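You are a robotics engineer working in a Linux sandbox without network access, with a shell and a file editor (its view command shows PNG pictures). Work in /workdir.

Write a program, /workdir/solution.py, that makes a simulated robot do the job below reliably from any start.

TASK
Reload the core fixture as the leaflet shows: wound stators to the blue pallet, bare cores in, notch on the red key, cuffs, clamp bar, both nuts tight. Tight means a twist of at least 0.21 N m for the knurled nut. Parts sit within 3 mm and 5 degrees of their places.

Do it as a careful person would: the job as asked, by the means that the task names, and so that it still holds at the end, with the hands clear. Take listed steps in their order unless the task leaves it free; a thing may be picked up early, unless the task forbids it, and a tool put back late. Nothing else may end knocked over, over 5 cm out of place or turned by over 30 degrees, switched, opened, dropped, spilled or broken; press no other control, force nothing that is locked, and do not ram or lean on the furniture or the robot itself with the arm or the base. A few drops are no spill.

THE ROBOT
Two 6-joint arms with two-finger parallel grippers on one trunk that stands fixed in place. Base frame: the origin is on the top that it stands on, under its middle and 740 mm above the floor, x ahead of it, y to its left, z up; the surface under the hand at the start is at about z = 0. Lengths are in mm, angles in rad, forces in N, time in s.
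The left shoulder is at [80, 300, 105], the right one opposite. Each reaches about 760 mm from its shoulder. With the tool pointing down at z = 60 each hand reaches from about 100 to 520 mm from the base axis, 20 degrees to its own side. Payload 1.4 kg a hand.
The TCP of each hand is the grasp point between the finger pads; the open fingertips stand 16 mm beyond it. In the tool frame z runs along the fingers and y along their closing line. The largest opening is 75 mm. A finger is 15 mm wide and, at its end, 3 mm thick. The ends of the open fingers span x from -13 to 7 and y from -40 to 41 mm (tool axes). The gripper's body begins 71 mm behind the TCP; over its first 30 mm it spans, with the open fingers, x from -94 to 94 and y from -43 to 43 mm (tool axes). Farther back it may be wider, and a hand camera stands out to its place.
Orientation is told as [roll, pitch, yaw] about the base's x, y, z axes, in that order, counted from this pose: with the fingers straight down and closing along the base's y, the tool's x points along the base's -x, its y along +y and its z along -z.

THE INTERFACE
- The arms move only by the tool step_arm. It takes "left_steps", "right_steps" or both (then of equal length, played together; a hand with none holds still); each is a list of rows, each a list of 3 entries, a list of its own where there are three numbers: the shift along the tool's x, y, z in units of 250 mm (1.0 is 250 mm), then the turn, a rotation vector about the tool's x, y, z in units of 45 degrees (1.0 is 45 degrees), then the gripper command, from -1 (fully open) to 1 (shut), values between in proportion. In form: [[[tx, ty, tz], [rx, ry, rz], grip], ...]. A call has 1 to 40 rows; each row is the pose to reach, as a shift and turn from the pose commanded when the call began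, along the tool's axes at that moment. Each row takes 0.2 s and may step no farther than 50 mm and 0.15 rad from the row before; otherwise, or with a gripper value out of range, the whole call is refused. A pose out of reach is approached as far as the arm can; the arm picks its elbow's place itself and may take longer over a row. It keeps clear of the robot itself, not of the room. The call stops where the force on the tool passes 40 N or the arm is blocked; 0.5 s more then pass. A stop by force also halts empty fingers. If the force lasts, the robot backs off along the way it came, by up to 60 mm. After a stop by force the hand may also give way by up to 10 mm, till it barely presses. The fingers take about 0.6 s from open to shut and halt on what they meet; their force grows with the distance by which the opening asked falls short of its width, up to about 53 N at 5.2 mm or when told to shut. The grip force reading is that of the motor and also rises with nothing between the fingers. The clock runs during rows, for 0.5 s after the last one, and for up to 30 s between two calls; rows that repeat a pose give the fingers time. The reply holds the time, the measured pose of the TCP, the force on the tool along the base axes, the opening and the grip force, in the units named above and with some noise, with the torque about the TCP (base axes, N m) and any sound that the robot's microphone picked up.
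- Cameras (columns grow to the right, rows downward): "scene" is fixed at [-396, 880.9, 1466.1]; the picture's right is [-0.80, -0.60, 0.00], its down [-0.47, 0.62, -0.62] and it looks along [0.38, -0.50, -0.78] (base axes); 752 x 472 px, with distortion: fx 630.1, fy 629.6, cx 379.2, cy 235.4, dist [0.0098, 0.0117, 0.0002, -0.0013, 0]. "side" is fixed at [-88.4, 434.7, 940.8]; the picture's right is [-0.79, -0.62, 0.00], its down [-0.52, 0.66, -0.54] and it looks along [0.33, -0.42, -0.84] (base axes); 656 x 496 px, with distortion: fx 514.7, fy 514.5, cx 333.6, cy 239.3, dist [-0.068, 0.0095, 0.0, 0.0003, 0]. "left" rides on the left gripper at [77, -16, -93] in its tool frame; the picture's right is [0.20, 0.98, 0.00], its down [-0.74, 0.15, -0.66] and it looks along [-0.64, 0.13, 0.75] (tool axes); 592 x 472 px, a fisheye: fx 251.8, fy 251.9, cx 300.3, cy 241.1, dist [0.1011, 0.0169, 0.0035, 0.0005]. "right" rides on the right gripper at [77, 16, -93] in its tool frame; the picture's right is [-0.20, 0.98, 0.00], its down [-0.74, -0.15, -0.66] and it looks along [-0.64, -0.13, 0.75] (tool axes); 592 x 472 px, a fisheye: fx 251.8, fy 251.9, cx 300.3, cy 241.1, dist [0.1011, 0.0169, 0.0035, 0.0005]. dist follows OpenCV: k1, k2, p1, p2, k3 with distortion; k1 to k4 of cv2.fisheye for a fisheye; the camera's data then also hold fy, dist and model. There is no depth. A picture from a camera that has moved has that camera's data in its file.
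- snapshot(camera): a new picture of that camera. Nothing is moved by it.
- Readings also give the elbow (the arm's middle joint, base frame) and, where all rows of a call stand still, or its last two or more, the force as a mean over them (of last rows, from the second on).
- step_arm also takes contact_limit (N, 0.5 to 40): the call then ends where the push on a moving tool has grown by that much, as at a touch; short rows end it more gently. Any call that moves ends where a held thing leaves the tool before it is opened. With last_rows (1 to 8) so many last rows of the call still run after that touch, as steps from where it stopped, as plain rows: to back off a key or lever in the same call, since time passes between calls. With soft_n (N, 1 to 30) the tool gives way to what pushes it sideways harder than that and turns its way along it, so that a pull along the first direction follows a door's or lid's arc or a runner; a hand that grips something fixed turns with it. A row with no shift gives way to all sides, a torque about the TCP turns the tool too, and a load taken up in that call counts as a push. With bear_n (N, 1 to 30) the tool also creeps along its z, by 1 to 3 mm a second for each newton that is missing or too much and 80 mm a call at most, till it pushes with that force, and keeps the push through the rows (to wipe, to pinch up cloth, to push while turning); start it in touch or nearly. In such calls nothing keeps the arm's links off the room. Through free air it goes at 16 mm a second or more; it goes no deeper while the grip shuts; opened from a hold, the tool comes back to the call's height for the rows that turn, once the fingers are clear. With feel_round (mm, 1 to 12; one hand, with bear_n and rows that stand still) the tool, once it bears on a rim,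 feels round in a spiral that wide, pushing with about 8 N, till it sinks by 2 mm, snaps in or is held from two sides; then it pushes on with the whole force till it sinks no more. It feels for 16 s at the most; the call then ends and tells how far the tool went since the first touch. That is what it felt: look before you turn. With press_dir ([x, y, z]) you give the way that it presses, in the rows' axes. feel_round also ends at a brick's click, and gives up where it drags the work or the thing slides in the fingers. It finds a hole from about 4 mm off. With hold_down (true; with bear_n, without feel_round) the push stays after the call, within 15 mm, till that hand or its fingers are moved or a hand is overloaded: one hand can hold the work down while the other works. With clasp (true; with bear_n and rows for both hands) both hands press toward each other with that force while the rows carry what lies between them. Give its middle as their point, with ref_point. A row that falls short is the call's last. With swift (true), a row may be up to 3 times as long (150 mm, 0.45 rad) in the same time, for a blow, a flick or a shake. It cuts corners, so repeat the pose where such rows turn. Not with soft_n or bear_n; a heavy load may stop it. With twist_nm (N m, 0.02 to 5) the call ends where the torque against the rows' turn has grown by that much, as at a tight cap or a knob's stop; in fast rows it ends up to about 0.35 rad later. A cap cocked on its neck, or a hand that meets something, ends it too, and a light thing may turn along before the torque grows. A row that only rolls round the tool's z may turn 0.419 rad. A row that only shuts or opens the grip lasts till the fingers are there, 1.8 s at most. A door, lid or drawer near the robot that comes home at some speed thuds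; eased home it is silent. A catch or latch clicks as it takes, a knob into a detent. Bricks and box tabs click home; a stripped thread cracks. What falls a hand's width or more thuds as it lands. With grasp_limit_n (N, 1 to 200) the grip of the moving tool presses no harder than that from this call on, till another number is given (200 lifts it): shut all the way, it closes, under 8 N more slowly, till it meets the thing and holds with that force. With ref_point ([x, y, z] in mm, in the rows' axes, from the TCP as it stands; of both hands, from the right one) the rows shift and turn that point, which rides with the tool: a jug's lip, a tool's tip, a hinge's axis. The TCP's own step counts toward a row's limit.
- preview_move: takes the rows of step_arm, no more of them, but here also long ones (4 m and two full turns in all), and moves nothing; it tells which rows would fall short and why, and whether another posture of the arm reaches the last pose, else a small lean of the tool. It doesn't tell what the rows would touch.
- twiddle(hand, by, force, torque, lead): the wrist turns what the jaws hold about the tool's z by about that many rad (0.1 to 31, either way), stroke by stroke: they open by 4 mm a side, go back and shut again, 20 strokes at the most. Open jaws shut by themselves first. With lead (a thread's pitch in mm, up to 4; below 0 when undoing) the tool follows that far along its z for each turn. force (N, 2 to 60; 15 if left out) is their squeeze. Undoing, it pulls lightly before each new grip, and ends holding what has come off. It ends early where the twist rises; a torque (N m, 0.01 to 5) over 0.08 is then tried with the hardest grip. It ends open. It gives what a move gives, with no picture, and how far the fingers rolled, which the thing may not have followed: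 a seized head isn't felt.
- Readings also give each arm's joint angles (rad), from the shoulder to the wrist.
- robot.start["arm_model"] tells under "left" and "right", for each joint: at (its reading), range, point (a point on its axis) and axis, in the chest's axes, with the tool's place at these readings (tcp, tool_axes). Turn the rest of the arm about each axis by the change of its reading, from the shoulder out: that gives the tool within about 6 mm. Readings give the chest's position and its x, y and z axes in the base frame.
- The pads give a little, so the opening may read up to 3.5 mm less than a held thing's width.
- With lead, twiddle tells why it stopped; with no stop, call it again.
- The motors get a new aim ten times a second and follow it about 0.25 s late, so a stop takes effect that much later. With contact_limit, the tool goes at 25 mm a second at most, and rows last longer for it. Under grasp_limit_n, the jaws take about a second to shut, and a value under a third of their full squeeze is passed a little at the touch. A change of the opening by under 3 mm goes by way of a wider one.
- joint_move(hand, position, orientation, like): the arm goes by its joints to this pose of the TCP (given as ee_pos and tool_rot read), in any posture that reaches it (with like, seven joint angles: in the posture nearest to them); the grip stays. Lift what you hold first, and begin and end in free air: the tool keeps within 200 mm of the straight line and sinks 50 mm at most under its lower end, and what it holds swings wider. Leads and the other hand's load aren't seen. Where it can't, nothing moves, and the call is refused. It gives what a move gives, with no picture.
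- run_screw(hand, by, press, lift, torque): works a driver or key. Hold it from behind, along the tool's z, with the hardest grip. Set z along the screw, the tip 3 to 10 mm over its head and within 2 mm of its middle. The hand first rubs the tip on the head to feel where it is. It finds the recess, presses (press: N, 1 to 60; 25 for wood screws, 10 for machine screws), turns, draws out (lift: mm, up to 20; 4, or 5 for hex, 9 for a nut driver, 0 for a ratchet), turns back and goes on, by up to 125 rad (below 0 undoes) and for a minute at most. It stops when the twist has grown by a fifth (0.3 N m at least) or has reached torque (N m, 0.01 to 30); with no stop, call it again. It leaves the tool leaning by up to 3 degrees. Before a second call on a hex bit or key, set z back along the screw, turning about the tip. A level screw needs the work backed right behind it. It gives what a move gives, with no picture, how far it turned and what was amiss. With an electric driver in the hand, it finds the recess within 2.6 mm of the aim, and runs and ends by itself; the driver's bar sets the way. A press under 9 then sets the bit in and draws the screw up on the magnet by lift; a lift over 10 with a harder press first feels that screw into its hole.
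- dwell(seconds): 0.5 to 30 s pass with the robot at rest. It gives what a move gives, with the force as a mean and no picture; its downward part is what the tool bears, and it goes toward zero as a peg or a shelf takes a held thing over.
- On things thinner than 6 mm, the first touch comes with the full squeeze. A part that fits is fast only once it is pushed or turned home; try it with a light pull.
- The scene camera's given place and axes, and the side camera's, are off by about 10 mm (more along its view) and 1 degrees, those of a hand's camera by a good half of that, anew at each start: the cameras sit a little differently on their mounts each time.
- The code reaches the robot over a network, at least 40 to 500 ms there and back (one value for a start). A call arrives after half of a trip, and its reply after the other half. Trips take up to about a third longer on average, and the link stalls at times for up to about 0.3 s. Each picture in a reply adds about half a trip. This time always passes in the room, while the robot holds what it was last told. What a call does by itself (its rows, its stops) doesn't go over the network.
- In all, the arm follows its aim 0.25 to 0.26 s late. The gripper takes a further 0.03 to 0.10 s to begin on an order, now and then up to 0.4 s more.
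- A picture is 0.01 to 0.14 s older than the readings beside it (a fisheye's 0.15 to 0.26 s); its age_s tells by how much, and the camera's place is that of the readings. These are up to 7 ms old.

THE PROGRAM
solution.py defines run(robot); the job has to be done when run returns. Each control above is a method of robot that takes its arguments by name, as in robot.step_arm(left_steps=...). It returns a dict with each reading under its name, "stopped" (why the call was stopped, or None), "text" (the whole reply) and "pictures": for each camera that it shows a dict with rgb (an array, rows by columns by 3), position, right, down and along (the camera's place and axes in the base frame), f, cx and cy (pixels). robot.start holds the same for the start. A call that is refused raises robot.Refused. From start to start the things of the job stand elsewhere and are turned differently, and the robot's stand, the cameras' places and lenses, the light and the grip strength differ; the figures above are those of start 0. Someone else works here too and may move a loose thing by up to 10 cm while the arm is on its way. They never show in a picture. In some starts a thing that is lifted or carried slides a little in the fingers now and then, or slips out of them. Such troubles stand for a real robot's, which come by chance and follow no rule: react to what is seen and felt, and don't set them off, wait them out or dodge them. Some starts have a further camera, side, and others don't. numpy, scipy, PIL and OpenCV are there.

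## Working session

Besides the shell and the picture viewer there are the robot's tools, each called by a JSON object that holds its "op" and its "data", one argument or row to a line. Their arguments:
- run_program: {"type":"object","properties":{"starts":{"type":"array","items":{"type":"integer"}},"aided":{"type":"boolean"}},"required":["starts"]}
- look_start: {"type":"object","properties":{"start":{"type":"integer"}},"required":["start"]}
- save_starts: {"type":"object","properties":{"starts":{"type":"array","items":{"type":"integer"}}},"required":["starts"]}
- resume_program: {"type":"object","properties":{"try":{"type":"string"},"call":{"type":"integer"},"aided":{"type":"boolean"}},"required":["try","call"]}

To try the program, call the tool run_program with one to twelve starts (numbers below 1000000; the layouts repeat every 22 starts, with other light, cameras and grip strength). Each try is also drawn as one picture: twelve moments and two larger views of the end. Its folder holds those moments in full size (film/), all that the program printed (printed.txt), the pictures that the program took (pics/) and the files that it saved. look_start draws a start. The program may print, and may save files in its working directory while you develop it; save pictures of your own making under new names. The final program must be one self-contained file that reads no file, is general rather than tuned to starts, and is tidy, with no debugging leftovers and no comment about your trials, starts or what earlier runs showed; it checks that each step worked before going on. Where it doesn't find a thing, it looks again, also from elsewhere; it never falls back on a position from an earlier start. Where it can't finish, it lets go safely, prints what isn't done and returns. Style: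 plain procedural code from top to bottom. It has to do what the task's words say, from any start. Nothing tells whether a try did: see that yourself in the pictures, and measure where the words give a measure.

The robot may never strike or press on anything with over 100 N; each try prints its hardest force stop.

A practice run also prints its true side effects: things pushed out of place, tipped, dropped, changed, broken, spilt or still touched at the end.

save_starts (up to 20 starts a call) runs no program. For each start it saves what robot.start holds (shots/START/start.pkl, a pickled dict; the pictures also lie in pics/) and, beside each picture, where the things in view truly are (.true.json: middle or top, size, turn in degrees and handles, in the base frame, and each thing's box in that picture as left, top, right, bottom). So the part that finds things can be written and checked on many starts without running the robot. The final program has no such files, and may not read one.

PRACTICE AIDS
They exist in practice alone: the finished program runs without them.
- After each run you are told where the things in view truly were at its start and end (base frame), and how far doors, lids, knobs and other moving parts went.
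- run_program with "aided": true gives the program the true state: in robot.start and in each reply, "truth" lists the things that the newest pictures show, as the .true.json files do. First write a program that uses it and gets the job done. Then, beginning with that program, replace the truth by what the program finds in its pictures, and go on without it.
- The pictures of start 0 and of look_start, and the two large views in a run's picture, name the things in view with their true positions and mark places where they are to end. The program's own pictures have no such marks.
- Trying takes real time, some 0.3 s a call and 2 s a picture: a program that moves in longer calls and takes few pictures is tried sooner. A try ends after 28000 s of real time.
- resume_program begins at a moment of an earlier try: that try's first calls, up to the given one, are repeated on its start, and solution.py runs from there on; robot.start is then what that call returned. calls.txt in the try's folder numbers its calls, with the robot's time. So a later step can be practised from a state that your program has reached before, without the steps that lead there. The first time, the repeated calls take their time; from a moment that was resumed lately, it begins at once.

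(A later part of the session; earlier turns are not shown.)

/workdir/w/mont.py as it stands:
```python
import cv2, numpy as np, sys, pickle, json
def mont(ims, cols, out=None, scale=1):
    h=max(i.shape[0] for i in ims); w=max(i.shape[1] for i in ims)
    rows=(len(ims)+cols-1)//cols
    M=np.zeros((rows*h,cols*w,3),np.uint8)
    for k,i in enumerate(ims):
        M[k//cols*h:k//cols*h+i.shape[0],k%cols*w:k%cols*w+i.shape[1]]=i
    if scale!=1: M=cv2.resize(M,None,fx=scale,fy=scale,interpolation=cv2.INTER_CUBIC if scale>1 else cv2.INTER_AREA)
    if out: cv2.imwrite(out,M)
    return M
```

```bash
cd /workdir; cat src/g_plan.py
```

```text
# ---------------------------------------------------------------- planning

PAD = np.array([0.0, 0.0, 10.0])
YAWS = np.arange(36) * np.pi / 18
PITCHES = np.arange(-31, 32) * 0.1
HANDOVER_COST = 14
COST_LIMIT = 70


def grasps(kind):
    """The tool's poses in a part's frame, by yaw about the part's axis and pitch about the closing line."""
    grip, middle = SHAPES[kind]["grip"], SHAPES[kind]["solids"][0][2]
    rot = turn(2, YAWS)[:, None] @ turn(1, PITCHES) @ TOOL_DOWN
    return np.interp(abs(PITCHES), (1.1, 2.1), (grip, 2 * middle - grip))[:, None] * UP - rot @ PAD, rot


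def closeness(places, solids, margins=0.0):
    """A cost that grows steeply as sets of points come near solids, the bench or unknown clutter."""
    gaps = [(gap - margins).min(-1) for gap in distances(places, solids, 25)]
    clutter = (ramp(-room_at(places), -14, -4) * ramp(-places[..., 2], -50, -25)).max(-1)
    return np.exp(np.minimum(4 - np.array(gaps + [99 + clutter]), 30) / 2.5).sum(0) + 4 * clutter


def tool_costs(hand, tools, opening, solids, spare=0):
    """How hard it is to have the open gripper at each of these poses, with some room to spare."""
    points, q = gripper_points(hand, opening), inverse(hand, tools)
    margins, room = spare + 7 * ramp(-points[:, 2], 0, 60), joint_room(hand, q)
    floor = (carry(tools, points)[..., 2] - margins).min(-1)
    costs, usable = np.full(room.shape, np.inf), (room > 0.05) & (floor > 0) & (tools[1][..., 2, 2] < -0.3)
    if usable.any():
        places = carry((tools[0][usable], tools[1][usable]), points)
        above = inverse(hand, (tools[0][usable] + 40 * UP, tools[1][usable]))
        guard = np.minimum(body_room(hand, q[usable]), body_room(hand, np.where(np.isnan(above), q[usable], above)) + 3)
        costs[usable] = (closeness(places, solids, margins) + 70 * ramp(-guard, -18, 2)**2
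                         + sum(20 * np.exp(-(norm(q[usable] - failed) / 0.35)**2) for failed in arms[hand]["blocked"]))
    return costs + np.exp(np.minimum(4 - floor, 30) / 2.5) + 3 * ramp(-room, -0.3, -0.05)**2 + 4 * (1 + tools[1][..., 2, 2])


def grasp_costs(hand, kind, pose, solids):
    return tool_costs(hand, compose(pose, grasps(kind)), SHAPES[kind]["opening"], solids)


def viewpoint(target, sight, distance):
    """A hand and its joint angles for a clear look at a point from about a direction, and how far off that is."""
    random, solids, options = np.random.default_rng(0), all_solids(), []
    yaw, pitch, roll, stretch = random.uniform(-1, 1, (4, 1500))
    rot = turn(2, np.pi * yaw) @ turn(1, pitch) @ turn(0, 0.6 * roll) @ TOOL_DOWN
    for hand in HANDS:
        eye, axes = mount_pose(hand)
        ray = rot @ axes @ unit(np.array([0, -0.3, 1]))
        tools = target - distance * (1 + 0.2 * stretch[:, None]) * ray - rot @ eye, rot
        q, off = inverse(hand, tools), np.arccos(np.clip(-ray @ sight, -1, 1))
        costs = tool_costs(hand, tools, 75, solids, 20) + 30 * off**2 + 2 * norm(np.nan_to_num(q) - true_joints(hand))
        options.append((costs.min(), hand, q[costs.argmin()], off[costs.argmin()]))
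    cost, *best = min(options, key=lambda option: option[0])
    return best if cost < COST_LIMIT else None


def turned(costs):
    """Grasp costs for each turn of the part about the vertical."""
    return costs[(np.arange(36)[:, None] + np.arange(36)) % 36]


def loose_parts(kind=None):
    return [part for part in world["parts"] if not part["seat"] and kind in (None, part["kind"])]


def gap_between(part, kind, pose):
    return nearest(carry(part["pose"], hull_points(part["kind"])), solids_of(kind, pose)).min()


def stroke_for(hand, seat, hold):
    """The headings along the longest clockwise turn that a hand can give a nut on its stud."""
    poses = np.tile(seat_pose(seat)[0], (36, 1)), turn(2, YAWS)
    free = tool_costs(hand, compose(poses, invert(hold)), SHAPES["nut"]["opening"], all_solids()) < 5
    lengths = np.cumprod(free[(np.arange(36)[:, None] - np.arange(36)) % 36], 1).sum(1)
    return YAWS[lengths.argmax()] - np.arange(0, YAWS[max(lengths.max() - 1, 3)], 0.13)


def seat_costs(hand, seat, part):
    """Grasp costs at a seat, for each turn of the part that fits it."""
    kind, pose = seat[0], seat_pose(seat)
    blocked = any(gap_between(other, kind, pose) < 0 for other in loose_parts() if other is not part)
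    costs = turned(grasp_costs(hand, kind, pose, all_solids(part))) + 6 * PITCHES**2 + 99 * blocked
    costs[np.arange(36) % (36 // SHAPES[kind]["alike"]) > 0] = np.inf
    if kind == "nut":
        span = np.ptp(stroke_for(hand, seat, (SHAPES[kind]["grip"] * UP + PAD, TOOL_DOWN)))
        costs[..., (abs(PITCHES) > 0.01) | (span < 1)] = np.inf
        costs += 30 / span - 7
    return costs


def free_spots(part, target):
    """Roomy points of the bench, the ones on the way from the part to the target first."""
    points, found = BENCH[65:250:5, 140:640:5].reshape(-1, 3), []
    room = np.minimum(nearest(points + 8 * UP, all_solids(part)), room_at(points))
    merit = np.minimum(room, 95) - 0.08 * (norm(points - part["pose"][0]) + norm(points - target))
    merit[room < SHAPES[part["kind"]]["width"] / 2 + 16] = -np.inf
    while len(found) < 12 and merit.max() > -np.inf:
        found.append(points[merit.argmax()])
        merit[norm(points - found[-1]) < 65] = -np.inf
    return found


def resting(kind, pose):
    """A pose moved up or down till the part just stands on the bench."""
    return pose[0] - carry(pose, hull_points(kind))[:, 2].min() * UP, pose[1]


def make_plan(part, hand, yaw, pitch, goal, seat, cost):
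    position, rot = grasps(part["kind"])
    return dict(part=part, hand=hand, hold=invert((position[yaw, pitch], rot[yaw, pitch])), goal=goal, seat=seat, cost=cost)


def direct_plan(part, picks, seat, places):
    """The best way to take a part straight to a seat."""
    costs = np.array([picks[hand] + places[hand] for hand in HANDS])
    side, spin, yaw, pitch = np.unravel_index(costs.argmin(), costs.shape)
    goal = compose(seat_pose(seat), (np.zeros(3), turn(2, YAWS[spin])))
    return make_plan(part, HANDS[side], yaw, pitch, goal, seat, costs.min())


def release_cost(tilt):
    """The cost of letting a part go at a tilt, from which it should come to stand or to lie on its side."""
    return np.interp(abs(tilt), (0, 0.2, 0.41, 0.5, 1.3, 1.39, 1.6, 1.71, 1.8), (0, 1.6, 6.6, 99, 99, 12, 10, 18, 99))


def spot_costs(kind, spot, side, solids, onward):
    """For a part standing on a spot, or lying on one or the other side: the costs of grasps there and of going on."""
    shape = SHAPES[kind]
    pose = spot + (shape["width"] / 2 - shape["grip"] if side else shape["rest"]) * UP, np.eye(3)
    there = {hand: turned(grasp_costs(hand, kind, pose, solids)) for hand in HANDS}
    if side:
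        either = np.min([(costs, np.roll(costs[..., ::-1], 18, 0)) for costs in there.values()], (0, 1))
        pitches = abs(PITCHES - side * np.pi / 2)
        return there, (either + np.where(pitches < 1.2, 4 * pitches**2, np.inf)).min(-1)
    later = closeness(carry((pose[0], turn(2, YAWS)), hull_points(kind)), solids, 5)
    if onward:
        later = later + np.min([(there[hand] + onward[hand]).min((1, 2)) for hand in HANDS], 0)
    return there, later[:, None]


def indirect_plan(part, picks, target, onward):
    """The best way to put a part on a free spot, given the grasp costs for its way on from there.

    A part that lies on its side or upside down may be laid on its side, to be stood up with the next grasp.
    """
    kind, solids, best = part["kind"], all_solids(part), dict(cost=np.inf)
    tilts = PITCHES - PITCHES[:, None]
    for side in (0, 1, -1) if tilt_of(part["pose"]) > 1 else (0,):
        releases = np.where(np.rint(tilts / (np.pi / 2)) == side, release_cost(tilts), np.inf)
        for spot in free_spots(part, target):
            there, later = spot_costs(kind, spot, side, solids, onward)
            for hand in HANDS:
                holds = picks[hand][:, :, None] + releases
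                costs = holds.min(1) + there[hand] + later[..., None] + HANDOVER_COST
                if costs.min() < best["cost"]:
                    spin, yaw, final = np.unravel_index(costs.argmin(), costs.shape)
                    pitch = holds[yaw, :, final].argmin()
                    rot = turn(2, YAWS[spin] + YAWS[yaw]) @ turn(1, tilts[pitch, final]) @ turn(2, -YAWS[yaw])
                    best = make_plan(part, hand, yaw, pitch, resting(kind, (spot, rot)), None, costs.min())
    return best


def pick_costs(part, settled=None):
    """Grasp costs for a part where it lies. A settled hand would rather stay as it is turned."""
    kind, solids = part["kind"], all_solids(part)
    swept = closeness(carry(part["pose"], hull_points(kind))[None] + 25 * UP, solids, -6)[0]
    costs = {hand: grasp_costs(hand, kind, part["pose"], solids) + min(swept, 30) for hand in HANDS}
    if settled:
        likeness = (compose(part["pose"], grasps(kind))[1] * tool_pose(settled)[1]).sum((-1, -2))
        costs[settled] = costs[settled] - 5 * ramp(likeness, 2.5, 3)
    return costs


def free_seats(kind):
    taken = [part["seat"] for part in world["parts"]]
    return [(kind, number) for number in range(WANTED[kind]) if (kind, number) not in taken]


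def plan_part(part, seat, settled=None):
    """The best next move for a part on its way to a seat, or with no seat out of the way."""
    picks = pick_costs(part, settled)
    if not seat:
        return indirect_plan(part, picks, part["pose"][0], None)
    places = {hand: seat_costs(hand, seat, part) for hand in HANDS}
    best = direct_plan(part, picks, seat, places)
    if part["kind"] == "nut" and tilt_of(part["pose"]) > 0.15:
        best["cost"] += 30
    if best["cost"] > HANDOVER_COST + 8 + min(costs.min() for costs in picks.values()):
        onward = {hand: places[hand].min(0) for hand in HANDS}
        best = min(best, indirect_plan(part, picks, seat_pose(seat)[0], onward), key=lambda plan: plan["cost"])
    return best


def easiest_goal(hand, poses, extra=0):
    """Of many poses for the held part, the one that the hand reaches best, or None."""
    arm = arms[hand]
    costs = tool_costs(hand, compose(poses, invert(arm["hold"])), SHAPES[arm["part"]["kind"]]["opening"], all_solids())
    costs = costs + extra + 2 * norm(to_vector(poses[1] @ compose(tool_pose(hand), arm["hold"])[1].T))
    return (poses[0][costs.argmin()], poses[1][costs.argmin()]) if costs.min() < COST_LIMIT else None


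def spare_goal(hand):
    """A pose in which the hand can set down the part that it holds, on a free spot or where it was; or None."""
    part, pose = arms[hand]["part"], compose(tool_pose(hand), arms[hand]["hold"])
    closing = arms[hand]["hold"][1][1]
    squared = turn(2, np.arctan2(closing[0], closing[1]))
    rots = [turn(2, yaw) @ turn(1, tilt) @ squared for yaw in YAWS[::2] for tilt in (0, -0.2, 0.2, -0.4, 0.4, -1.5, 1.5)]
    options = [resting(part["kind"], (spot, rot)) for spot in free_spots(dict(part, pose=pose), pose[0]) for rot in rots]
    poses = [np.array(column) for column in zip(part["pose"], *options)]
    crowded = closeness(carry(poses, hull_points(part["kind"])), all_solids(), 3)
    return easiest_goal(hand, poses, np.r_[10, (crowded + release_cost(tilt_of(poses)))[1:]])


def choose_move(kind):
    """Pairs the loose parts of a kind with the free seats, and gives the pair that is easiest now."""
    parts, seats = loose_parts(kind), free_seats(kind)
    costs = np.zeros((len(parts), len(seats)))
    for row, part in enumerate(parts):
        picks = pick_costs(part)
        least = min(min(pick.min() for pick in picks.values()), COST_LIMIT)
        for column, seat in enumerate(seats):
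            places = {hand: seat_costs(hand, seat, part) for hand in HANDS}
            detour = least + HANDOVER_COST + 8 + min(min(place.min() for place in places.values()), COST_LIMIT)
            costs[row, column] = min(direct_plan(part, picks, seat, places)["cost"], detour) + 10 * part["misses"]
    row, column = min(zip(*linear_sum_assignment(costs)), key=lambda pair: costs[pair])
    return parts[row], seats[column]
```

```bash
cd /workdir; cat src/h_task.py
```

```text
# ---------------------------------------------------------------- looking for parts

def forget(part):
    world["parts"] = [other for other in world["parts"] if other is not part]


def look_at(robot, target, sight, distance, leeway=1.0):
    """A view of a point from about a direction, or None if no hand gets within the leeway of that."""
    choice = viewpoint(target, unit(sight), distance)
    if not choice or choice[2] > leeway:
        return None
    take_turn(robot, choice[0], choice[1], 75)
    return look(robot, choice[0])


def search(robot, kind, targets, sight=UP):
    """Looks at one point of the bench after the other till one more part of a kind is found."""
    known = len(parts_of(kind))
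    for target in targets:
        if view := look_at(robot, target * [1, 1, 0], sight, 270):
            discover(kind, [view])
        if len(parts_of(kind)) > known:
            return True
    return False


def search_bench(robot, kind):
    """Searches the whole bench from above, then from either side."""
    middle = stand_pose("fixture")[0] * [0, 1, 0]
    rows = [middle + [x, y, 0] for y in (-380, -130, 130, 380) for x in (190, 430)]
    return any(search(robot, kind, rows[::order], np.array(sight))
               for order, sight in ((1, [0, 0, 1]), (-1, [-0.2, 0.5, 1]), (1, [-0.2, -0.5, 1])))


def search_near(robot, part, view=None):
    """Gives a part up as not being where it was thought, and looks for it round there."""
    forget(part)
    known = len(parts_of(part["kind"]))
    if view:
        discover(part["kind"], [view])
    if len(parts_of(part["kind"])) == known:
        search(robot, part["kind"], part["pose"][0] + [[0, 0, 0], [40, 80, 0], [-40, -80, 0]])


def find_again(part, view):
    """Updates a part's pose from a close view. False if the part isn't there."""
    kind, solids, before = part["kind"], all_solids(part), part["pose"]
    spread = (4, 4, 2, 0.015, 0.015, 0.04) if kind == "bar" else (5, 5, 2.5, 0.1, 0.1, 0.1)
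    before = before[0] + max(0, -carry(before, hull_points(kind))[:, 2].min()) * UP, before[1]
    pose, score = track_part(kind, before, [view], solids, spread, 0.6)
    if kind != "bar":
        pose, score = levelled(kind, pose, score, [view], solids, 0.6)
        if score < 0.6 and (wider := search_part(kind, before[0], [view], solids, (8, 8, 6)))[1] > score + 0.05:
            pose, score = wider
        if kind == "stator" and pose[1][:, 2] @ before[1][:, 2] < 0 and tilt_of(pose) > 0.8:
            pose = pose[0], pose[1] @ turn(0, np.pi)
        pose = headed(kind, pose, [view], before)
    part.update(pose=pose if score > 0.3 else part["pose"], score=score)
    return score > 0.3


def find_top(robot, part):
    """Looks at the ends of a stator that lies on its side, and takes the one with the leads as its top."""
    marks = {}
    for sign in (1, -1):
        sight = unit(unit(sign * part["pose"][1][:, 2] * [1, 1, 0]) + 0.8 * UP)
        view = look_at(robot, part["pose"][0], sight, 180, 0.4)
        if view and find_again(part, view):
            marks[sign] = lead_marks((part["pose"][0], part["pose"][1] * [1, sign, sign]), view)
            if marks[sign] > 0.35:
                break
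    if marks.get(-1, 0.2) > marks.get(1, 0.2):
        part["pose"] = part["pose"][0], part["pose"][1] @ turn(0, np.pi)
    part["sure"] = True


# ---------------------------------------------------------------- picking

HOVER = 50
GRIP_LEAST = np.array([9, 0.008, 9, 0.008, 0.012, 0.06])


def joints_for(hand, pose, hold):
    return inverse(hand, compose(pose, invert(hold)))


def held_pose(hand):
    return compose(tool_pose(hand), arms[hand]["hold"])


def holding(hand):
    return abs(arms[hand]["width"] + 1 - SHAPES[arms[hand]["part"]["kind"]]["width"]) < 5


def approach(robot, part, seat):
    """Brings a hand over a part and looks at it from there. Gives the plan for it, or None."""
    settled = None
    for _ in range(5):
        if part["kind"] == "stator" and tilt_of(part["pose"]) > 1.1 and not part["sure"]:
            find_top(robot, part)
            settled = None
        plan = plan_part(part, seat, settled)
        if plan["cost"] > COST_LIMIT:
            return None
        hand = plan["hand"]
        hover = lifted(hand, joints_for(hand, part["pose"], plan["hold"]), HOVER)
        if hand == settled and abs(hover - true_joints(hand)) @ [350, 350, 300, 100, 70, 50] < 50:
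            return plan
        settled = hand if take_turn(robot, hand, hover, SHAPES[part["kind"]]["opening"]) else None
        if settled and not find_again(part, view := look(robot, hand)):
            search_near(robot, part, view)
            return None
    return None


def let_go(robot, hand, pose):
    """Opens the fingers and lifts them clear of a part, which is then thought to be at a pose."""
    arm, part = arms[hand], arms[hand]["part"]
    part.update(hand=None, pose=pose)
    arm["part"] = None
    set_opening(robot, hand, SHAPES[part["kind"]]["opening"])
    rise(robot, hand, HOVER)


def pick(robot, plan):
    """Grips a part from the hover and lifts it. False if it isn't in the hand then."""
    hand, part, hold = plan["hand"], plan["part"], plan["hold"]
    q = joints_for(hand, part["pose"], hold)
    if not (follow(robot, hand, [lifted(hand, q, HOVER - 8)])
            and follow(robot, hand, [lifted(hand, q, height) for height in (28, 14, 0)], 10)
            and norm(compose(tool_pose(hand), hold)[0] - part["pose"][0]) < 10
            and steer(robot, hand, hold, part["pose"], GRIP_LEAST)):
        rise(robot, hand, HOVER)
        return False
    hold = compose(invert(tool_pose(hand)), part["pose"])[0] * [1, 0, 1], hold[1]
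    set_opening(robot, hand, 0)
    part["hand"] = hand
    arms[hand].update(part=part, hold=hold)
    if not (holding(hand) and rise(robot, hand, 40) and holding(hand)):
        let_go(robot, hand, part["pose"])
        return False
    return True


# ---------------------------------------------------------------- placing

NUT_LEAD = 1.25 / (2 * np.pi)
NUT_RUN = 36
TIGHT = 0.33


def measure_hold(robot, hand):
    """Looks at the held part and at what is under it, and updates how the part sits in the hand."""
    arm, view = arms[hand], look(robot, hand)
    kind, inside = arm["part"]["kind"], dict(view, pose=mount_pose(hand), clear=view["lit"])
    before = arm["hold"][0] * [1, 0, 1], arm["hold"][1]
    spread = (1.5, 1, 1.5, 0.02, 0.03, 0.05) if kind == "nut" else (3, 1, 3, 0.02, 0.07, 0.05)
    hold, score = track_part(kind, before, [inside], NO_SOLIDS, spread, 1)
    if score < 0.5:
        wider = track_part(kind, before, [inside], NO_SOLIDS, (7, 1, 7, 0.04, 0.25, 0.12), 1)
        hold, score = wider if wider[1] > score + 0.04 else (hold, score)
    arm["part"]["score"] = score
    if score > 0.25:
        arm["hold"] = hold


def bring(robot, hand, goal, height):
    """Carries the held part to a height over a goal and measures it there. False if it doesn't get there."""
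    for _ in range(3):
        before = arms[hand]["hold"]
        q = joints_for(hand, goal, before)
        if joint_room(hand, q) < 0 or not travel(robot, hand, lifted(hand, q, height)) or not holding(hand):
            return False
        measure_hold(robot, hand)
        if norm(difference(arms[hand]["hold"], before) * [1, 1, 1, 50, 50, 50]) < 8:
            break
    return joint_room(hand, joints_for(hand, goal, arms[hand]["hold"])) > 0


def wobble(robot, hand, goal, bearing):
    """Lowers the held part into its seat, circling and leaning, so that its low edge finds the way in."""
    hold, shape = arms[hand]["hold"], SHAPES[arms[hand]["part"]["kind"]]
    heights = np.r_[np.linspace(5, -5, 32) + shape["entry"], np.linspace(shape["entry"] - 5, shape["depth"], 9)[1:]]
    angles, share = np.arange(40) * np.pi / 4, np.clip(np.linspace(39 / 8, 0, 40), 0, 1)[:, None]
    lean = np.tile(shape["lean"] * np.array([np.sin(bearing), -np.cos(bearing)]), (40, 1))
    steps = share * np.c_[shape["circle"] * np.cos(angles), shape["circle"] * np.sin(angles), 0 * angles,
                          lean, shape["swing"] * np.sin(0.7 * angles)]
    route = joints_for(hand, nudge(goal, steps + heights[:, None] * np.eye(6)[2]), hold)
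    return (joint_room(hand, route).min() > -0.05 and follow(robot, hand, [lifted(hand, route[0], 6), route[0]], 8)
            and follow(robot, hand, list(route)))


def is_seated(part, view):
    """Whether a view shows a part as it is meant to stand. If not, its pose is set to what the view shows."""
    pose, score = track_part(part["kind"], part["pose"], [view], all_solids(part), (2, 2, 3, 0.06, 0.06, 0.02), 1)
    off = difference(pose, part["pose"])
    if score > 0.33 and norm(off[:2]) < 3 and -4 < off[2] < 2 and norm(off[3:5]) < 0.07 and abs(off[5]) < 0.07:
        return True
    find_again(part, view)
    return False


def turn_nut(robot, hand, seat, hold, heights, headings, pace=30):
    """Takes a hand through the poses that it has with a nut at these heights over its seat and these headings."""
    poses = seat_pose(seat)[0] + (heights + 0 * headings)[:, None] * UP, turn(2, headings)
    return follow(robot, hand, list(joints_for(hand, poses, hold)), pace)


def start_nut(robot, hand, seat, headings):
    """Gives the held nut its first turn on the stud. False if it then comes off at a light pull."""
    hold = arms[hand]["hold"]
    if not turn_nut(robot, hand, seat, hold, SHAPES["nut"]["depth"], headings):
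        return not holding(hand)
    low = held_pose(hand)[0][2]
    if not turn_nut(robot, hand, seat, hold, 14, headings[-1:], 3):
        return True
    if held_pose(hand)[0][2] > low + 3.5 and holding(hand):
        return False
    turn_nut(robot, hand, seat, hold, 6, headings[-1:], 3)
    return True


def regrip_nut(robot, hand, seat, hold, height, headings):
    """Opens the fingers, goes back to the start of the stroke and shuts them. False if no nut is in them then."""
    set_opening(robot, hand, SHAPES["nut"]["opening"])
    now = np.cos(headings - heading_of(compose(tool_pose(hand), hold))).argmax()
    if arms[hand]["adrift"] or not turn_nut(robot, hand, seat, hold, height, headings[now::-1]):
        rise(robot, hand, HOVER)
        if not travel(robot, hand, lifted(hand, joints_for(hand, (seat_pose(seat)[0], turn(2, headings[0])), hold), HOVER)):
            return False
        look(robot, hand)
        turn_nut(robot, hand, seat, hold, height + np.array([28, 14, 0]), headings[[0, 0, 0]], 10)
    set_opening(robot, hand, 0)
    return holding(hand)


def tighten(robot, hand, seat, hold):
    """Runs a started nut down, in short pieces near its seat, till the wrist's twist tells twice that it is tight."""
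    headings = stroke_for(hand, seat, hold)
    span, idle, strained, misses = headings[0] - headings[-1], [], 0, 0
    turned = span
    while turned < 1.6 * NUT_RUN and misses < 4:
        heights = np.maximum(NUT_RUN - turned + headings - headings[0], 0) * NUT_LEAD
        if not regrip_nut(robot, hand, seat, hold, heights[0], headings):
            misses += 2
            arms[hand]["adrift"] = True
            continue
        careful = turned + span > NUT_RUN - 2 or misses or strained
        for piece in np.array_split(np.arange(1, len(headings)), len(headings) // 3 if careful else 1):
            reply = turn_nut(robot, hand, seat, hold, heights[piece], headings[piece])
            if not reply:
                misses += 1
                break
            twist = reply[hand + "_wrist_torque"][2]
            strained = strained + 1 if twist > TIGHT + min(np.median(idle or [1]), 0.15) else 0
            if strained == 2:
                return True
            idle.append(twist)
        turned += span
    return False


def insert(robot, plan):
    """Tries to get the held part down into its seat, or a nut onto its thread. Gives the seated pose, or None."""
    hand, seat, kind = plan["hand"], plan["seat"], plan["part"]["kind"]
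    spin = compose(invert(seat_pose(seat)), plan["goal"])
    for attempt in range(4):
        if kind == "nut":
            headings = stroke_for(hand, seat, arms[hand]["hold"])
            spin = np.zeros(3), turn(2, headings[0] - heading_of(seat_pose(seat)))
        if bring(robot, hand, compose(seat_pose(seat), spin), SHAPES[kind]["entry"] + 24):
            goal = compose(seat_pose(seat), spin)
            if kind == "nut" and arms[hand]["hold"][1][2, 2] > -0.985:
                break
            if (wobble(robot, hand, goal, heading_of(seat_pose(seat)) + (0, 1.6, -1.6, 0)[attempt])
                    and held_pose(hand)[0][2] < goal[0][2] + SHAPES[kind]["home"]
                    and (kind != "nut" or start_nut(robot, hand, seat, headings))):
                return goal
            rise(robot, hand, SHAPES[kind]["entry"] + 15)
        elif holding(hand):
            rots = turn(2, YAWS[::36 // SHAPES[kind]["alike"]])
            goal = easiest_goal(hand, compose(seat_pose(seat), (np.zeros((len(rots), 3)), rots)))
            if not goal:
                break
            spin = compose(invert(seat_pose(seat)), goal)
        if not holding(hand):
            break
    return None


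def set_down(robot, hand, goal):
    """Stands the held part on the bench, at the goal or else on another free spot."""
    arm, part = arms[hand], arms[hand]["part"]
    for _ in range(3):
        goal = goal or spare_goal(hand)
        if goal and bring(robot, hand, goal, 30) or not holding(hand):
            break
        goal = None
    if not holding(hand):
        return False
    goal = goal or resting(part["kind"], (held_pose(hand)[0] * [1, 1, 0], held_pose(hand)[1]))
    q = np.nan_to_num(joints_for(hand, nudge(goal, -3 * np.eye(6)[2]), arm["hold"]) - true_joints(hand)) + true_joints(hand)
    follow(robot, hand, [lifted(hand, q, 12), q], 6)
    upright = np.r_[goal[0][:2], SHAPES[part["kind"]]["rest"]], turn(2, heading_of(goal))
    let_go(robot, hand, upright if tilt_of(goal) < 0.5 else goal)
    return True


def deliver(robot, plan):
    """Takes the held part to its seat and checks it there, or else stands it on the bench. True if it went as planned."""
    hand, part, seat = plan["hand"], plan["part"], plan["seat"]
    if seat and (goal := insert(robot, plan)):
        tight = part["kind"] == "nut" and tighten(robot, hand, seat, plan["hold"])
        let_go(robot, hand, goal)
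        view = look(robot, hand)
        part["pose"] = seat_pose(seat)[0], goal[1]
        seated = is_seated(part, view)
        if part["kind"] != "nut":
            part["seat"] = seat if seated else None
        elif tight or part["score"] > 0.3 and norm((part["pose"][0] - goal[0])[:2]) < 4:
            part.update(seat=seat, faulty=not (tight and seated))
        return bool(part["seat"])
    if holding(hand) and set_down(robot, hand, None if seat else plan["goal"]):
        return not seat
    let_go(robot, hand, held_pose(hand))
    search_near(robot, part)
    return False


# ---------------------------------------------------------------- the job

def move_part(robot, part, seat):
    plan = approach(robot, part, seat)
    return bool(plan) and pick(robot, plan) and deliver(robot, plan)


def make_room(robot, part, seat):
    """Moves aside the loose part that crowds another part or its seat the most."""
    others = [(min(gap_between(other, part["kind"], pose) for pose in (part["pose"], seat_pose(seat))), other)
              for other in loose_parts() if other is not part and other["kind"] != "bar"]
    gap, other = min(others, key=lambda item: item[0], default=(99, None))
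    return gap < 25 and move_part(robot, other, None)


def fill_seats(robot, kind):
    """Puts all parts of a kind in their seats. False if that fails."""
    for _ in range(3 * WANTED[kind] + 6):
        if not free_seats(kind) or not (loose_parts(kind) or search_bench(robot, kind)):
            break
        part, seat = choose_move(kind)
        if not move_part(robot, part, seat) and any(other is part for other in world["parts"]):
            part["misses"] += 1
            if part["misses"] == 2:
                make_room(robot, part, seat)
            if part["misses"] == 4:
                world["ghosts"].append(part["pose"][0])
                search_near(robot, part)
    return not free_seats(kind) and not any(part["faulty"] for part in parts_of(kind))


STEPS = {"stator": "wound stators onto the pallet", "core": "bare cores into the fixture", "cuff": "cuffs onto the cores",
         "bar": "clamp bar onto the studs", "nut": "both nuts tight"}


def run(robot):
    prepare_shapes()
    reset_arms(robot)
    if not any(map_bench(survey(robot)) for _ in range(2)):
        print("Nothing is done: the fixture or the pallet was not found.")
        return
    steps = list(STEPS)
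    while steps and fill_seats(robot, steps[0]):
        steps.pop(0)
    for hand in HANDS:
        park(robot, hand)
    print("Not done: " + "; ".join(STEPS[kind] for kind in steps) + "." if steps else "The fixture is reloaded.")
```

```bash
cd /workdir/w; cat wrap.py; echo ------; cat devsol.py; echo ------; cat ed.py; echo ------; cat build.py; echo -----; cat dev.py
```

```text
"""dev wrapper: logs calls, views and states of sol.py"""
import pickle, time, traceback, copy, numpy as np, cv2
np.set_printoptions(precision=1,suppress=True,linewidth=200)
cv2.setNumThreads(1)
class Log:
    def __init__(s,robot,sol,n0=0):
        s.robot,s.sol,s.n=robot,sol,n0; s.start=robot.start; s.Refused=robot.Refused; s.f=open('log.pk','wb'); s.t=open('trace.txt','w'); s.t0=time.time(); s.depth=0; s.cap=n0+560; s.truth=s.last=None
    def put(s,*a): pickle.dump(a,s.f); s.f.flush()
    def say(s,*a): print('[%d]'%s.n,*a,file=s.t,flush=True)
    def __getattr__(s,name):
        def call(**k):
            if s.n>=s.cap: raise RuntimeError('call cap')
            try: r=getattr(s.robot,name)(**k)
            except s.Refused as e: s.say('REFUSED',name,e); s.put('refused',s.n,name,k,str(e)); raise
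            s.n+=1; d={a:b for a,b in r.items() if a not in('pictures','truth')}
            if name=='snapshot': d['pictures']={c:dict(p,rgb=np.array(p['rgb'])) for c,p in r['pictures'].items()}
            s.last=s.last if name=='snapshot' else r; s.truth=r.get('truth'); d['truth']=s.truth and [t for t in s.truth if any(w in str(t.get('name')) for w in ('core','stator','cuff','knurled','clamp','pallet'))]
            s.put('call',s.n,name,k,d)
            if r.get('stopped'): s.say('STOPPED',name,r['stopped'])
            extra=[l for l in r['text'].split('\n') if l and not l.startswith(('left','right','clock','chest')) and name!='snapshot']
            if extra: s.say(name,' | '.join(extra)[:400])
            return r
        return call
def instrument(L):
    S=L.sol
    def state(room=False): return dict(belief=S.belief,arms=S.arms,world={k:v for k,v in S.world.items() if room or k!='room'})
    def hook(name,after=None,before=None):
        f=getattr(S,name)
        def g(*a,**k):
            b=before(*a,**k) if before else None
            r=f(*a,**k)
            if after: after(r,b,*a,**k)
            return r
        setattr(S,name,g)
    def P(p): return '%s t%.0f y%.0f'%(p[0],np.degrees(S.tilt_of(p)),np.degrees(S.heading_of(p)))
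    L.tracks=[]
    NAMES=dict(stator='small wound stator',core='small bare core',cuff='nylon cuff',bar='clamp bar',nut='knurled nut')
    def T(kind,at):
        c=[t for t in L.truth or [] if t['name']==NAMES[kind]]
        if not c: return ''
        t=min(c,key=lambda t:np.linalg.norm((np.array(t['centre'])-at)*[1,1,.3])); return 'T%s y%d t%d'%(np.array(t['centre']).astype(int),t['yaw'],t['tilt'])
    def rel(hand):
        a=S.arms[hand]; g=L.plan; now=S.compose(S.tool_pose(hand),a['hold']); goal=g['goal']
        if g['seat']: goal=(S.seat_pose(g['seat'])[0],goal[1])
        return '%s r%s'%(now[0]-goal[0],np.degrees(S.to_vector(now[1]@goal[1].T)).round().astype(int))
    def a_cmd(r,b,robot,hand,aims,*a,**k):
        arm=S.arms[hand]; L.put('cmd',L.n,hand,b,aims,arm['joints'],arm['way'],arm['part'] and arm['part']['kind'],r is not None)
        L.reply=r
    hook('command',a_cmd,lambda robot,hand,*a,**k:(S.arms[hand]['aim'],S.arms[hand]['joints']))
    def a_look(v,b,robot,hand): L.view=v; L.put('look',L.n,hand,{k:v[k] for k in('hand','joints','way','width','load','pose','tool','fit')},state())
    hook('look',a_look)
    def a_map(r,b,views):
        L.put('map',L.n,[{k:v[k] for k in('hand','joints','way','width','load')} for v in views],state(True))
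        L.say('map',r,'%.0fs'%(time.time()-L.t0),'; '.join('%s%s%.2f'%(p['kind'],p['pose'][0].round(),p['score']) for p in S.world.get('parts',[])))
    hook('map_bench',a_map)
    hook('choose_move',None,lambda kind:L.put('state',L.n,kind,state()))
    def a_plan(r,b,part,*a,**k): L.plan=r; L.say('plan',part['kind'],P(part['pose']),r.get('hand'),'c%.0f'%r['cost'],'seat',r.get('seat'),'th%.1f'%np.arccos(-r['hold'][1][2,2].clip(-1,1)) if 'hold' in r else '','' if r.get('seat',1) else P(r['goal']))
    hook('plan_part',a_plan)
    def a_find(r,b,part,view,*a,**k):
        L.put('fit',L.n,part['kind'],part['pose'],part['score'],False); L.say(' find',r,'s%.2f'%part['score'],'d',part['pose'][0]-b[0],'r',np.degrees(S.to_vector(part['pose'][1]@b[1].T)),'t%.0f'%np.degrees(S.tilt_of(part['pose'])),'loc%s'%np.round(view['fit']),T(part['kind'],part['pose'][0]))
    hook('find_again',a_find,lambda part,*a,**k:part['pose'])
    def a_hold(r,b,robot,hand,*a,**k):
        arm=S.arms[hand]; h=arm['hold']; n=L.plan['hold']; L.put('fit',L.n,arm['part']['kind'],h,arm['part']['score'],True)
        L.say(' hold','s%.2f'%arm['part']['score'],'d',h[0]-n[0],'r',np.degrees(S.to_vector(h[1]@n[1].T)),'loc%s'%np.round(L.view['fit']),'now',rel(hand))
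    hook('measure_hold',a_hold)
    def b_open(robot,hand,o):
        if o==0 and not S.arms[hand]['part']:
            g=L.plan; now=S.compose(S.invert(S.tool_pose(hand)),g['part']['pose']); L.say(' shut at',now[0]-g['hold'][0])
    hook('set_opening',lambda r,b,robot,hand,o:L.say(' width %.1f'%r) if o==0 and not S.arms[hand]['part'] else 0,b_open)
    hook('pick',lambda r,b,*a:0 if r else L.say('PICK FAILED'))
    def a_wob(r,b,robot,hand,*a): L.say('  wobble',bool(r),rel(hand),'F',L.reply and np.array(L.reply[hand+'_contact_force']),'w%.1f'%S.arms[hand]['width'])
    hook('wobble',a_wob)
    hook('track_part',lambda r,b,*a,**k:L.tracks.append(r))
    def b_seat(part,view): L.tracks.clear(); return part['pose']
    def a_seat(r,b,part,view):
        pose,sc=L.tracks[0]; d=S.difference(pose,b); L.put('fit',L.n,part['kind'],pose,sc,False)
        L.say('SEATED' if r else 'NOT SEATED',part['kind'],'s%.2f'%sc,d[:3],np.degrees(d[3:]),'loc%s'%np.round(view['fit']),T(part['kind'],b[0]))
    hook('is_seated',a_seat,b_seat)
    def a_turn(r,b,robot,hand,seat,hold,heights,headings,*a):
        if len(headings)>1 and headings[0]>headings[-1] or len(headings)==1: L.say('   turn',bool(r),'h%.1f'%np.min(heights),'by%.1f'%(headings[0]-headings[-1]),S.compose(S.tool_pose(hand),hold)[0]-S.seat_pose(seat)[0],'Tz%.2f'%L.last[hand+'_wrist_torque'][2],'w%.1f'%S.arms[hand]['width'],T('nut',S.seat_pose(seat)[0]))
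    hook('turn_nut',a_turn)
    hook('start_nut',lambda r,*a:L.say(' start_nut',r))
    def a_disc(r,b,kind,views):
        if len(views)==1:
            new=S.parts_of(kind)[b:]; L.say(' discover',kind,['%s s%.2f'%(P(p['pose']),p['score']) for p in new])
            for p in new: L.put('fit',L.n,kind,p['pose'],p['score'],False)
    hook('discover',a_disc,lambda kind,views:len(S.parts_of(kind)))
    hook('lead_marks',lambda r,*a:L.say(' leads %.2f'%r))
    for name in ('search_near','search_bench','make_room','set_down','spare_goal'): hook(name,None,lambda *a,name=name:L.say(name.upper()))
    hook('bring',lambda r,*a:r or L.say('BRING FAILED'))
    hook('tighten',lambda r,*a:L.say(' tighten',r))
def records(run):
    f=open(f'/workdir/runs/{run}/log.pk','rb')
    while True:
        try: yield pickle.load(f)
        except EOFError: return
def restore(S,run,n):
    room=None
    for r in records(run):
        if r[0]=='map': room=r[3]['world']['room']
        if r[0] in('state','look') and r[1]==n: st=r[-1]
    S.prepare_shapes(); S.belief.update(st['belief']); S.arms.update(st['arms']); S.world.update(st['world'])
    if room is not None: S.world['room']=room
def guarded(robot,sol,work,n0=0):
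    L=Log(robot,sol,n0); instrument(L)
    try: work(L)
    except Exception: L.say(traceback.format_exc()); print('EXC',traceback.format_exc()[-300:])
    L.put('state',L.n,'end',dict(belief=sol.belief,arms=sol.arms,world={k:v for k,v in sol.world.items() if k!='room'})); L.say('end %.0fs real %.0fs cpu'%(time.time()-L.t0,time.process_time()))
------
import os, sys, shutil
os.environ['OPENBLAS_NUM_THREADS']='1'
sys.path.insert(0,'/workdir/w')
import sol, wrap
def run(robot):
    shutil.copy('/workdir/w/sol.py','sol_used.txt')
    wrap.guarded(robot,sol,sol.run)
------
def sub(p,a,b,n=1):
    p='/workdir/src/'+p if '/' not in p else p
    s=open(p).read(); assert s.count(a)>=1,(p,a); open(p,'w').write(s.replace(a,b) if n==0 else s.replace(a,b,n))
def between(p,a,b,new):
    p='/workdir/src/'+p if '/' not in p else p
    s=open(p).read(); i=s.index(a); j=s.index(b,i) if b else len(s); open(p,'w').write(s[:i]+new+s[j:])
------
import glob,sys
src=''.join(open(f).read() for f in sorted(glob.glob('/workdir/src/[a-z]_*.py')))
open('/workdir/w/sol.py','w').write(src.rstrip()+'\n')
-----
import build, pickle, time, sys
import numpy as np, cv2
import sol
from sol import *
from mont import mont
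from truth import truth
cv2.setNumThreads(1)
np.set_printoptions(precision=2,suppress=True,linewidth=170)
def oldviews(run):
    L=pickle.load(open(f'/workdir/runs/{run}/log.pkl','rb')); o=[]
    for d in L:
        if d['kind']=='snap' and d['h'] in SIDE:
            h=d['h']; v=make_view(d['pictures'][h]); q=np.delete(np.array(d[h+'_joint angles']),2)
            v.update(hand=h,load=0,joints=q,way=np.clip((chain_angles(h,d['cmd'][h])-q)/0.004,-1,1),width=d[h+'_gripper_width']); o.append(v)
    return o
def canvas(v,s=2,mask=False):
    im=v['rgb'][...,::-1].copy()
    if mask: im[v['clear']==0]=im[v['clear']==0]//2+np.array([0,0,90],np.uint8)
    return cv2.resize(im,None,fx=s,fy=s,interpolation=cv2.INTER_CUBIC)
def dots(im,uv,s=2,col=(0,255,0),r=14):
    for x,y in uv:
        if abs(x)<2000 and abs(y)<2000: cv2.circle(im,(int(((x+.5)*s-.5)*16),int(((y+.5)*s-.5)*16)),r,col,-1,cv2.LINE_AA,4)
    return im
def drawstands(v,s=2,mask=False):
    im=canvas(v,s,mask)
    for n in belief['stands']:
        P,T=placed_edges(stand_pose(n),SHAPES[n]['edges']); k=~hidden(P,v['pose'][0],placed_solids(stand_pose(n),SHAPES[n]['solids'])); dots(im,pixels(v,P[k]),s)
    return im
def rzmap(V,poses,r0,r1,z0,z1,st=0.25,n=24,dmax=260,S=14,free=False):
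    r,z=np.meshgrid(np.arange(r0,r1,st),np.arange(z1,z0,-st)); A=np.zeros(r.shape); N=np.zeros(r.shape)
    for v,pose in (zip(V,poses) if free else [(v,p) for v in V for p in poses]):
        if norm(v['pose'][0]-pose[0])>dmax: continue
        for a in np.arange(n)*2*np.pi/n:
            e=pose[1]@[np.cos(a),np.sin(a),0]; P=pose[0]+r[...,None]*e+z[...,None]*pose[1][:,2]; c=P[len(P)//2,P.shape[1]//2]
            u=pixels(v,P); ok=sample(v['clear'],u)
            if not ok.any(): continue
            t=pixels(v,c+cross(pose[1][:,2],e))-pixels(v,c); E=sample(v['edge'],u)/64
            s=np.maximum(2*E@across(t)-norm(E),0); A+=s/(s+8)*ok; N+=ok
    A/=N+1; A=(A-A.min())/(A.max()-A.min()+1e-9)
    im=cv2.applyColorMap((cv2.resize(A,None,fx=S*st,fy=S*st,interpolation=cv2.INTER_CUBIC).clip(0,1)*255).astype(np.uint8),cv2.COLORMAP_TURBO)
    for zz in range(int(np.ceil(z0/2))*2,int(z1),2):
        y=int((z1-zz+st/2)*S); cv2.putText(im,str(zz),(0,y+4),0,0.4,(255,255,255),1)
        for rr in range(int(np.ceil(r0/2))*2,int(r1),2): cv2.circle(im,(int((rr-r0+st/2)*S),y),1,(255,255,255),-1)
    for rr in range(int(np.ceil(r0/2))*2,int(r1),2): cv2.putText(im,str(rr),(int((rr-r0+st/2)*S)-7,10),0,0.4,(255,255,255),1)
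    return im
def fitxy(V,edges,c,yaw=0,free=(0,1),sched=(6,5,4,3,2,1.5,1,1),dmax=330):
    pose=(np.array(c,float),turn(2,yaw)); free=list(free)
    for reach in sched:
        H=np.eye(6)*1e-3;b=np.zeros(6);n=g=0
        for v in V:
            if norm(v['pose'][0]-pose[0])>dmax: continue
            a,p,s,h=match_edges(v,*placed_edges(pose,edges),pose[0],reach); H+=a;b+=p;n+=s;g+=h
        x=np.zeros(6); x[free]=np.linalg.solve(H[np.ix_(free,free)],b[free]); pose=nudge(pose,x)
    return pose,g/max(n,1)
def cal005(run):
    V=oldviews(run); reset_belief()
    for h in HANDS:
        own=[v for v in V if v['hand']==h]; fit_mount(h,[v for v in own if v['width']>70])
        for v in own: mask_gripper(v,mount_pose(h))
        hits=[localise(v,search=12000,keep=False) for v in own[:5]]; localise(own[int(np.argmax(hits))],search=12000)
        for v in own: localise(v,search=1000)
    return [v for v in V if localise(v)]
def bundle(sets,model,g0,sched=(3,3,2,2,1.5,1.5,1,1,1),vs=(1.5,0.005),anchor=True,dmax=330):
    """sets: list of dict(V, pose, F, free); model(g)->(edges, solids). Fits g, poses, views."""
    names=list(g0); g=np.array([g0[k] for k in names],float); G0=g.copy(); n=len(g)
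    for reach in sched:
        E,S=model(dict(zip(names,g))); dE=[(model(dict(zip(names,g+e*1e-3)))[0][:,:3]-E[:,:3])/1e-3 for e in np.eye(n)]; dE=np.array(dE)
        N=n+6*len(sets); H=np.eye(N)*0.02; b=np.zeros(N); b[:n]=0.02*(G0-g); keep=[]; hit=np.zeros(len(E)); cnt=np.zeros(len(E))
        for i,s in enumerate(sets):
            pose=s['pose']; idx=np.r_[np.arange(n),n+6*i+np.arange(6)]
            for j in range(6):
                if j not in s['free']: H[n+6*i+j,n+6*i+j]+=1e12
            for v in s['V']:
                if norm(v['pose'][0]-pose[0])>dmax: continue
                v.setdefault('dv',np.zeros(6)); P,T=placed_edges(pose,E); cover=placed_solids(pose,S)
                k=(sample(v['clear'],pixels(v,P))>0)&~hidden(P,v['pose'][0],cover)
                if k.sum()<10: continue
                P,T=P[k],T[k]; u=pixels(v,P); slope=(pixels(v,P[:,None]+.25*np.eye(3))-u[:,None])*4; al=(slope*T[...,None]).sum(1); nr=unit(al[:,::-1]*[1,-1])
                st=np.arange(-int(5*reach)-1,int(5*reach)+2)*.5; e=sample(v['edge'],u[:,None]+st[:,None]*nr[:,None])/64; sg=np.maximum(2*(e*across(al)[:,None]).sum(-1)-norm(e),0)
                a,c,d=sg[:,:-2],sg[:,1:-1],sg[:,2:]; me=(c>=a)*(c>d)*c/(c+5)*np.exp(-.5*(st[1:-1]/reach)**2); be=np.arange(len(P)),me.argmax(1); a,c,d=a[be],c[be],d[be]
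                tr=(me[be]>0)*c**2/(c**2+9); off=np.where(tr>0,st[1:-1][be[1]]+.25*(a-d)/np.minimum(a-2*c+d,-1e-6),0); w=tr/(1+(2*off/reach)**2)/reach**2
                hit[k]+=tr*np.exp(-off**2/2); cnt[k]+=1
                gain=(slope*nr[:,None]).sum(-1); Jo=np.hstack([gain,cross(P-pose[0],gain)]); Jg=((dE[:,k]@pose[1].T)*gain).sum(-1).T; J=np.hstack([Jg,Jo]); Jc=-Jo
                pr=np.diag(1/np.array([vs[0]]*3+[vs[1]]*3)**2); Hc=(Jc.T*w)@Jc+pr; bc=(Jc.T*w)@off-pr@v['dv']
                if anchor and s.get('F') is not None:
                    Pf,Tf=placed_edges(s['F'],SHAPES['fixture']['edges']); kf=~hidden(Pf,v['pose'][0],placed_solids(s['F'],SHAPES['fixture']['solids'])); a1,b1,_,_=match_edges(v,Pf[kf],Tf[kf],pose[0],min(reach,1.5)); Hc=Hc+a1; bc=bc-b1
                C=(Jc.T*w)@J; H[np.ix_(idx,idx)]+=(J.T*w)@J-C.T@np.linalg.solve(Hc,C); b[idx]+=(J.T*w)@off-C.T@np.linalg.solve(Hc,bc); keep.append((v,Hc,bc,C,idx,pose[0]))
        x=np.linalg.solve(H,b); g=g+x[:n]
        for i,s in enumerate(sets): s['pose']=nudge(s['pose'],x[n+6*i:n+6*i+6])
        for v,Hc,bc,C,idx,c in keep:
            d=np.linalg.solve(Hc,bc-C@x[idx]); v['dv']=v['dv']+d; v['pose']=nudge(v['pose'],lever(v['pose'][0]-c)@d)
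    sd=np.sqrt(np.diag(np.linalg.inv(H)))[:n]
    print(' '.join('%s=%.2f(%.2f)'%(k,a,b_) for k,a,b_ in zip(names,g,sd)),'hit %.2f'%(hit.sum()/cnt.sum()))
    return dict(zip(names,g)),hit,cnt
def circ(r,z,x=0,y=0,n=48):
    a=np.arange(n)*2*np.pi/n; return np.stack([x+r*np.cos(a),y+r*np.sin(a),z+0*a,-np.sin(a),np.cos(a),0*a],1)
def seg(a,b,n):
    a,b=np.array(a,float),np.array(b,float); t=(np.arange(n)+.5)[:,None]/n; return np.hstack([a+(b-a)*t,np.tile(unit(b-a),(n,1))])
def rect(a,b,z,n=24,m=24): return np.vstack([seg([a,b,z],[-a,b,z],n),seg([-a,b,z],[-a,-b,z],m),seg([-a,-b,z],[a,-b,z],n),seg([a,-b,z],[a,b,z],m)])
def survey_views(run):
    V=oldviews(run); assert calibrate(V)
    for v in V: localise(v)
    for h in HANDS:
        own=[v for v in V if v['hand']==h]; bench=np.median([np.median(chroma(v['rgb'])[v['clear']>0][::9],0) for v in own],0)
        for v in own: add_colours(v,bench)
    return V
NAMES={'small wound stator':'stator','small bare core':'core','nylon cuff':'cuff','knurled nut':'nut','clamp bar':'bar'}
def align(A,B):
    """rigid map of truth points B onto found points A (lists of xy), by icp"""
    A=np.array(A)[:,:2]; B=np.array(B)[:,:2]; R=np.eye(2); t=np.zeros(2)
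    for lim in (25,15,6,4):
        D=norm((B@R.T+t)[:,None]-A[None]); k=D.min(1)<lim; a=A[D.argmin(1)[k]]; b=B[k]
        U,_,Vt=np.linalg.svd((a-a.mean(0)).T@(b-b.mean(0))); R=U@Vt; t=a.mean(0)-R@b.mean(0)
    M=np.eye(3); M[:2,:2]=R; return np.r_[t,0],M
def drawpart(im,v,kind,pose,s=2,col=(0,255,0)):
    sh=SHAPES[kind]; eye=v['pose'][0]
    if 'rings' in sh: P,_=placed_edges(facing(pose,eye)[0],outline(sh,2.5,sh['walls'][0][0]/max(norm(cross(eye-pose[0],pose[1][:,2])),40)))
    else: P,_=placed_edges(pose,sh.get('edges',sh['probes']))
    return dots(im,pixels(v,P[~hidden(P,eye,placed_solids(pose,sh['solids']))]),s,col,r=11)
prepare_shapes()
def compare(s,verbose=True):
    T=[t for t in truth(s%22) if t['name'] in NAMES]; P=world['parts']; M=align([p['pose'][0] for p in P],[t['centre'] for t in T]); out=[]; used=set()
    for t in T:
        c=carry(M,np.array([t['centre']]))[0]; k=NAMES[t['name']]; c[2]-=16*(k=='bar'); C=[p for p in P if p['kind']==k and norm(p['pose'][0]-c)<20]
        if not C: out.append('MISS %s %s'%(k,t['centre'])); continue
        p=C[0]; used.add(id(p)); e=p['pose'][0]-c; dt=np.degrees(tilt_of(p['pose']))-t['tilt']; dy=0
        if k=='core': dy=(np.degrees(heading_of(p['pose'])-heading_of(M))-t['yaw']-90+180)%360-180
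        if norm(e)>3 or abs(dt)>6 or abs(dy)>3 or p['score']<.45: out.append('%s s%.2f e%s dt%d dy%d'%(k,p['score'],e.round().astype(int).tolist(),dt,dy))
    out+=['FALSE %s %s %.2f'%(p['kind'],p['pose'][0].round(),p['score']) for p in P if id(p) not in used]
    return '; '.join(out)
def plan_picture(scale=1):
    im=np.zeros(BENCH.shape[:2]+(3,),np.uint8); im[...]=np.clip(world['room'],0,60)[...,None]*2; im[world['room']==0]=(0,0,255)
    im[nearest(BENCH+6*UP,all_solids())<2]=(0,160,0); im[nearest(BENCH+17*UP,all_solids())<0]=(0,255,255)
    return np.ascontiguousarray(im[::-1,::-1])
from wrap import records
def runviews(run,want=None):
    """views of a logged run by call number, with state and fits"""
    pics={}; V={}
    for r in records(run):
        if r[0]=='call' and r[2]=='snapshot' and (want is None or r[1] in want): pics[r[1]]=list(r[4]['pictures'].values())[0]
        if r[0]=='map': room=r[3]['world'].get('room')
        if r[0]=='look' and r[1] in pics:
            v=make_view(pics.pop(r[1])); v.update(r[3],state=r[4],fits=[],n=r[1]); belief.update(r[4]['belief']); aim_view(v); v['mount']=mount_pose(v['hand']); mask_gripper(v,v['mount']); add_colours(v,r[4]['world'][v['hand']]); V[r[1]]=v
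        if r[0]=='fit' and r[1] in V: V[r[1]]['fits'].append(r[2:])
    return V
def use(v): belief.update(v['state']['belief']); world.update(v['state']['world']); arms.update(v['state']['arms'])
def shot(v,s=3,half=100,over=True,stands=True,at=None,gain=1):
    use(v); im=drawstands(v,s) if over and stands else canvas(v,s); c=np.array([296,236.])
    for kind,pose,score,held in v['fits']:
        if held: pose=compose(v['tool'],pose)
        c=pixels(v,pose[0])
        if over: drawpart(im,v,kind,pose,s,(255,0,255))
    if at is not None: c=pixels(v,at)
    x,y=np.clip(c,half,[592-half,472-half]).astype(int); im=im[(y-half)*s:(y+half)*s,(x-half)*s:(x+half)*s].copy()
    if gain!=1: im=(255*(im/255.)**(1/gain)).astype(np.uint8)
    cv2.putText(im,str(v['n']),(5,20),0,.7,(0,255,255),2); return im
def surveyviews(run):
    if run<'011': return oldviews(run)
    pics=[]
    for r in records(run):
        if r[0]=='call' and r[2]=='snapshot': pics.append(list(r[4]['pictures'].values())[0])
        if r[0]=='map': return [dict(make_view(p),**dict(dict(load=0),**m)) for p,m in zip(pics,r[2])]
def caseview(c):
    v=make_view(c['pic']); v.update(c['meta'],state=c['state'],fits=[(c['kind'],c['pose'],c['score'],c['held'])],n=c['n']); use(v); aim_view(v); mask_gripper(v,mount_pose(v['hand'])); add_colours(v,world[v['hand']]); return v
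```

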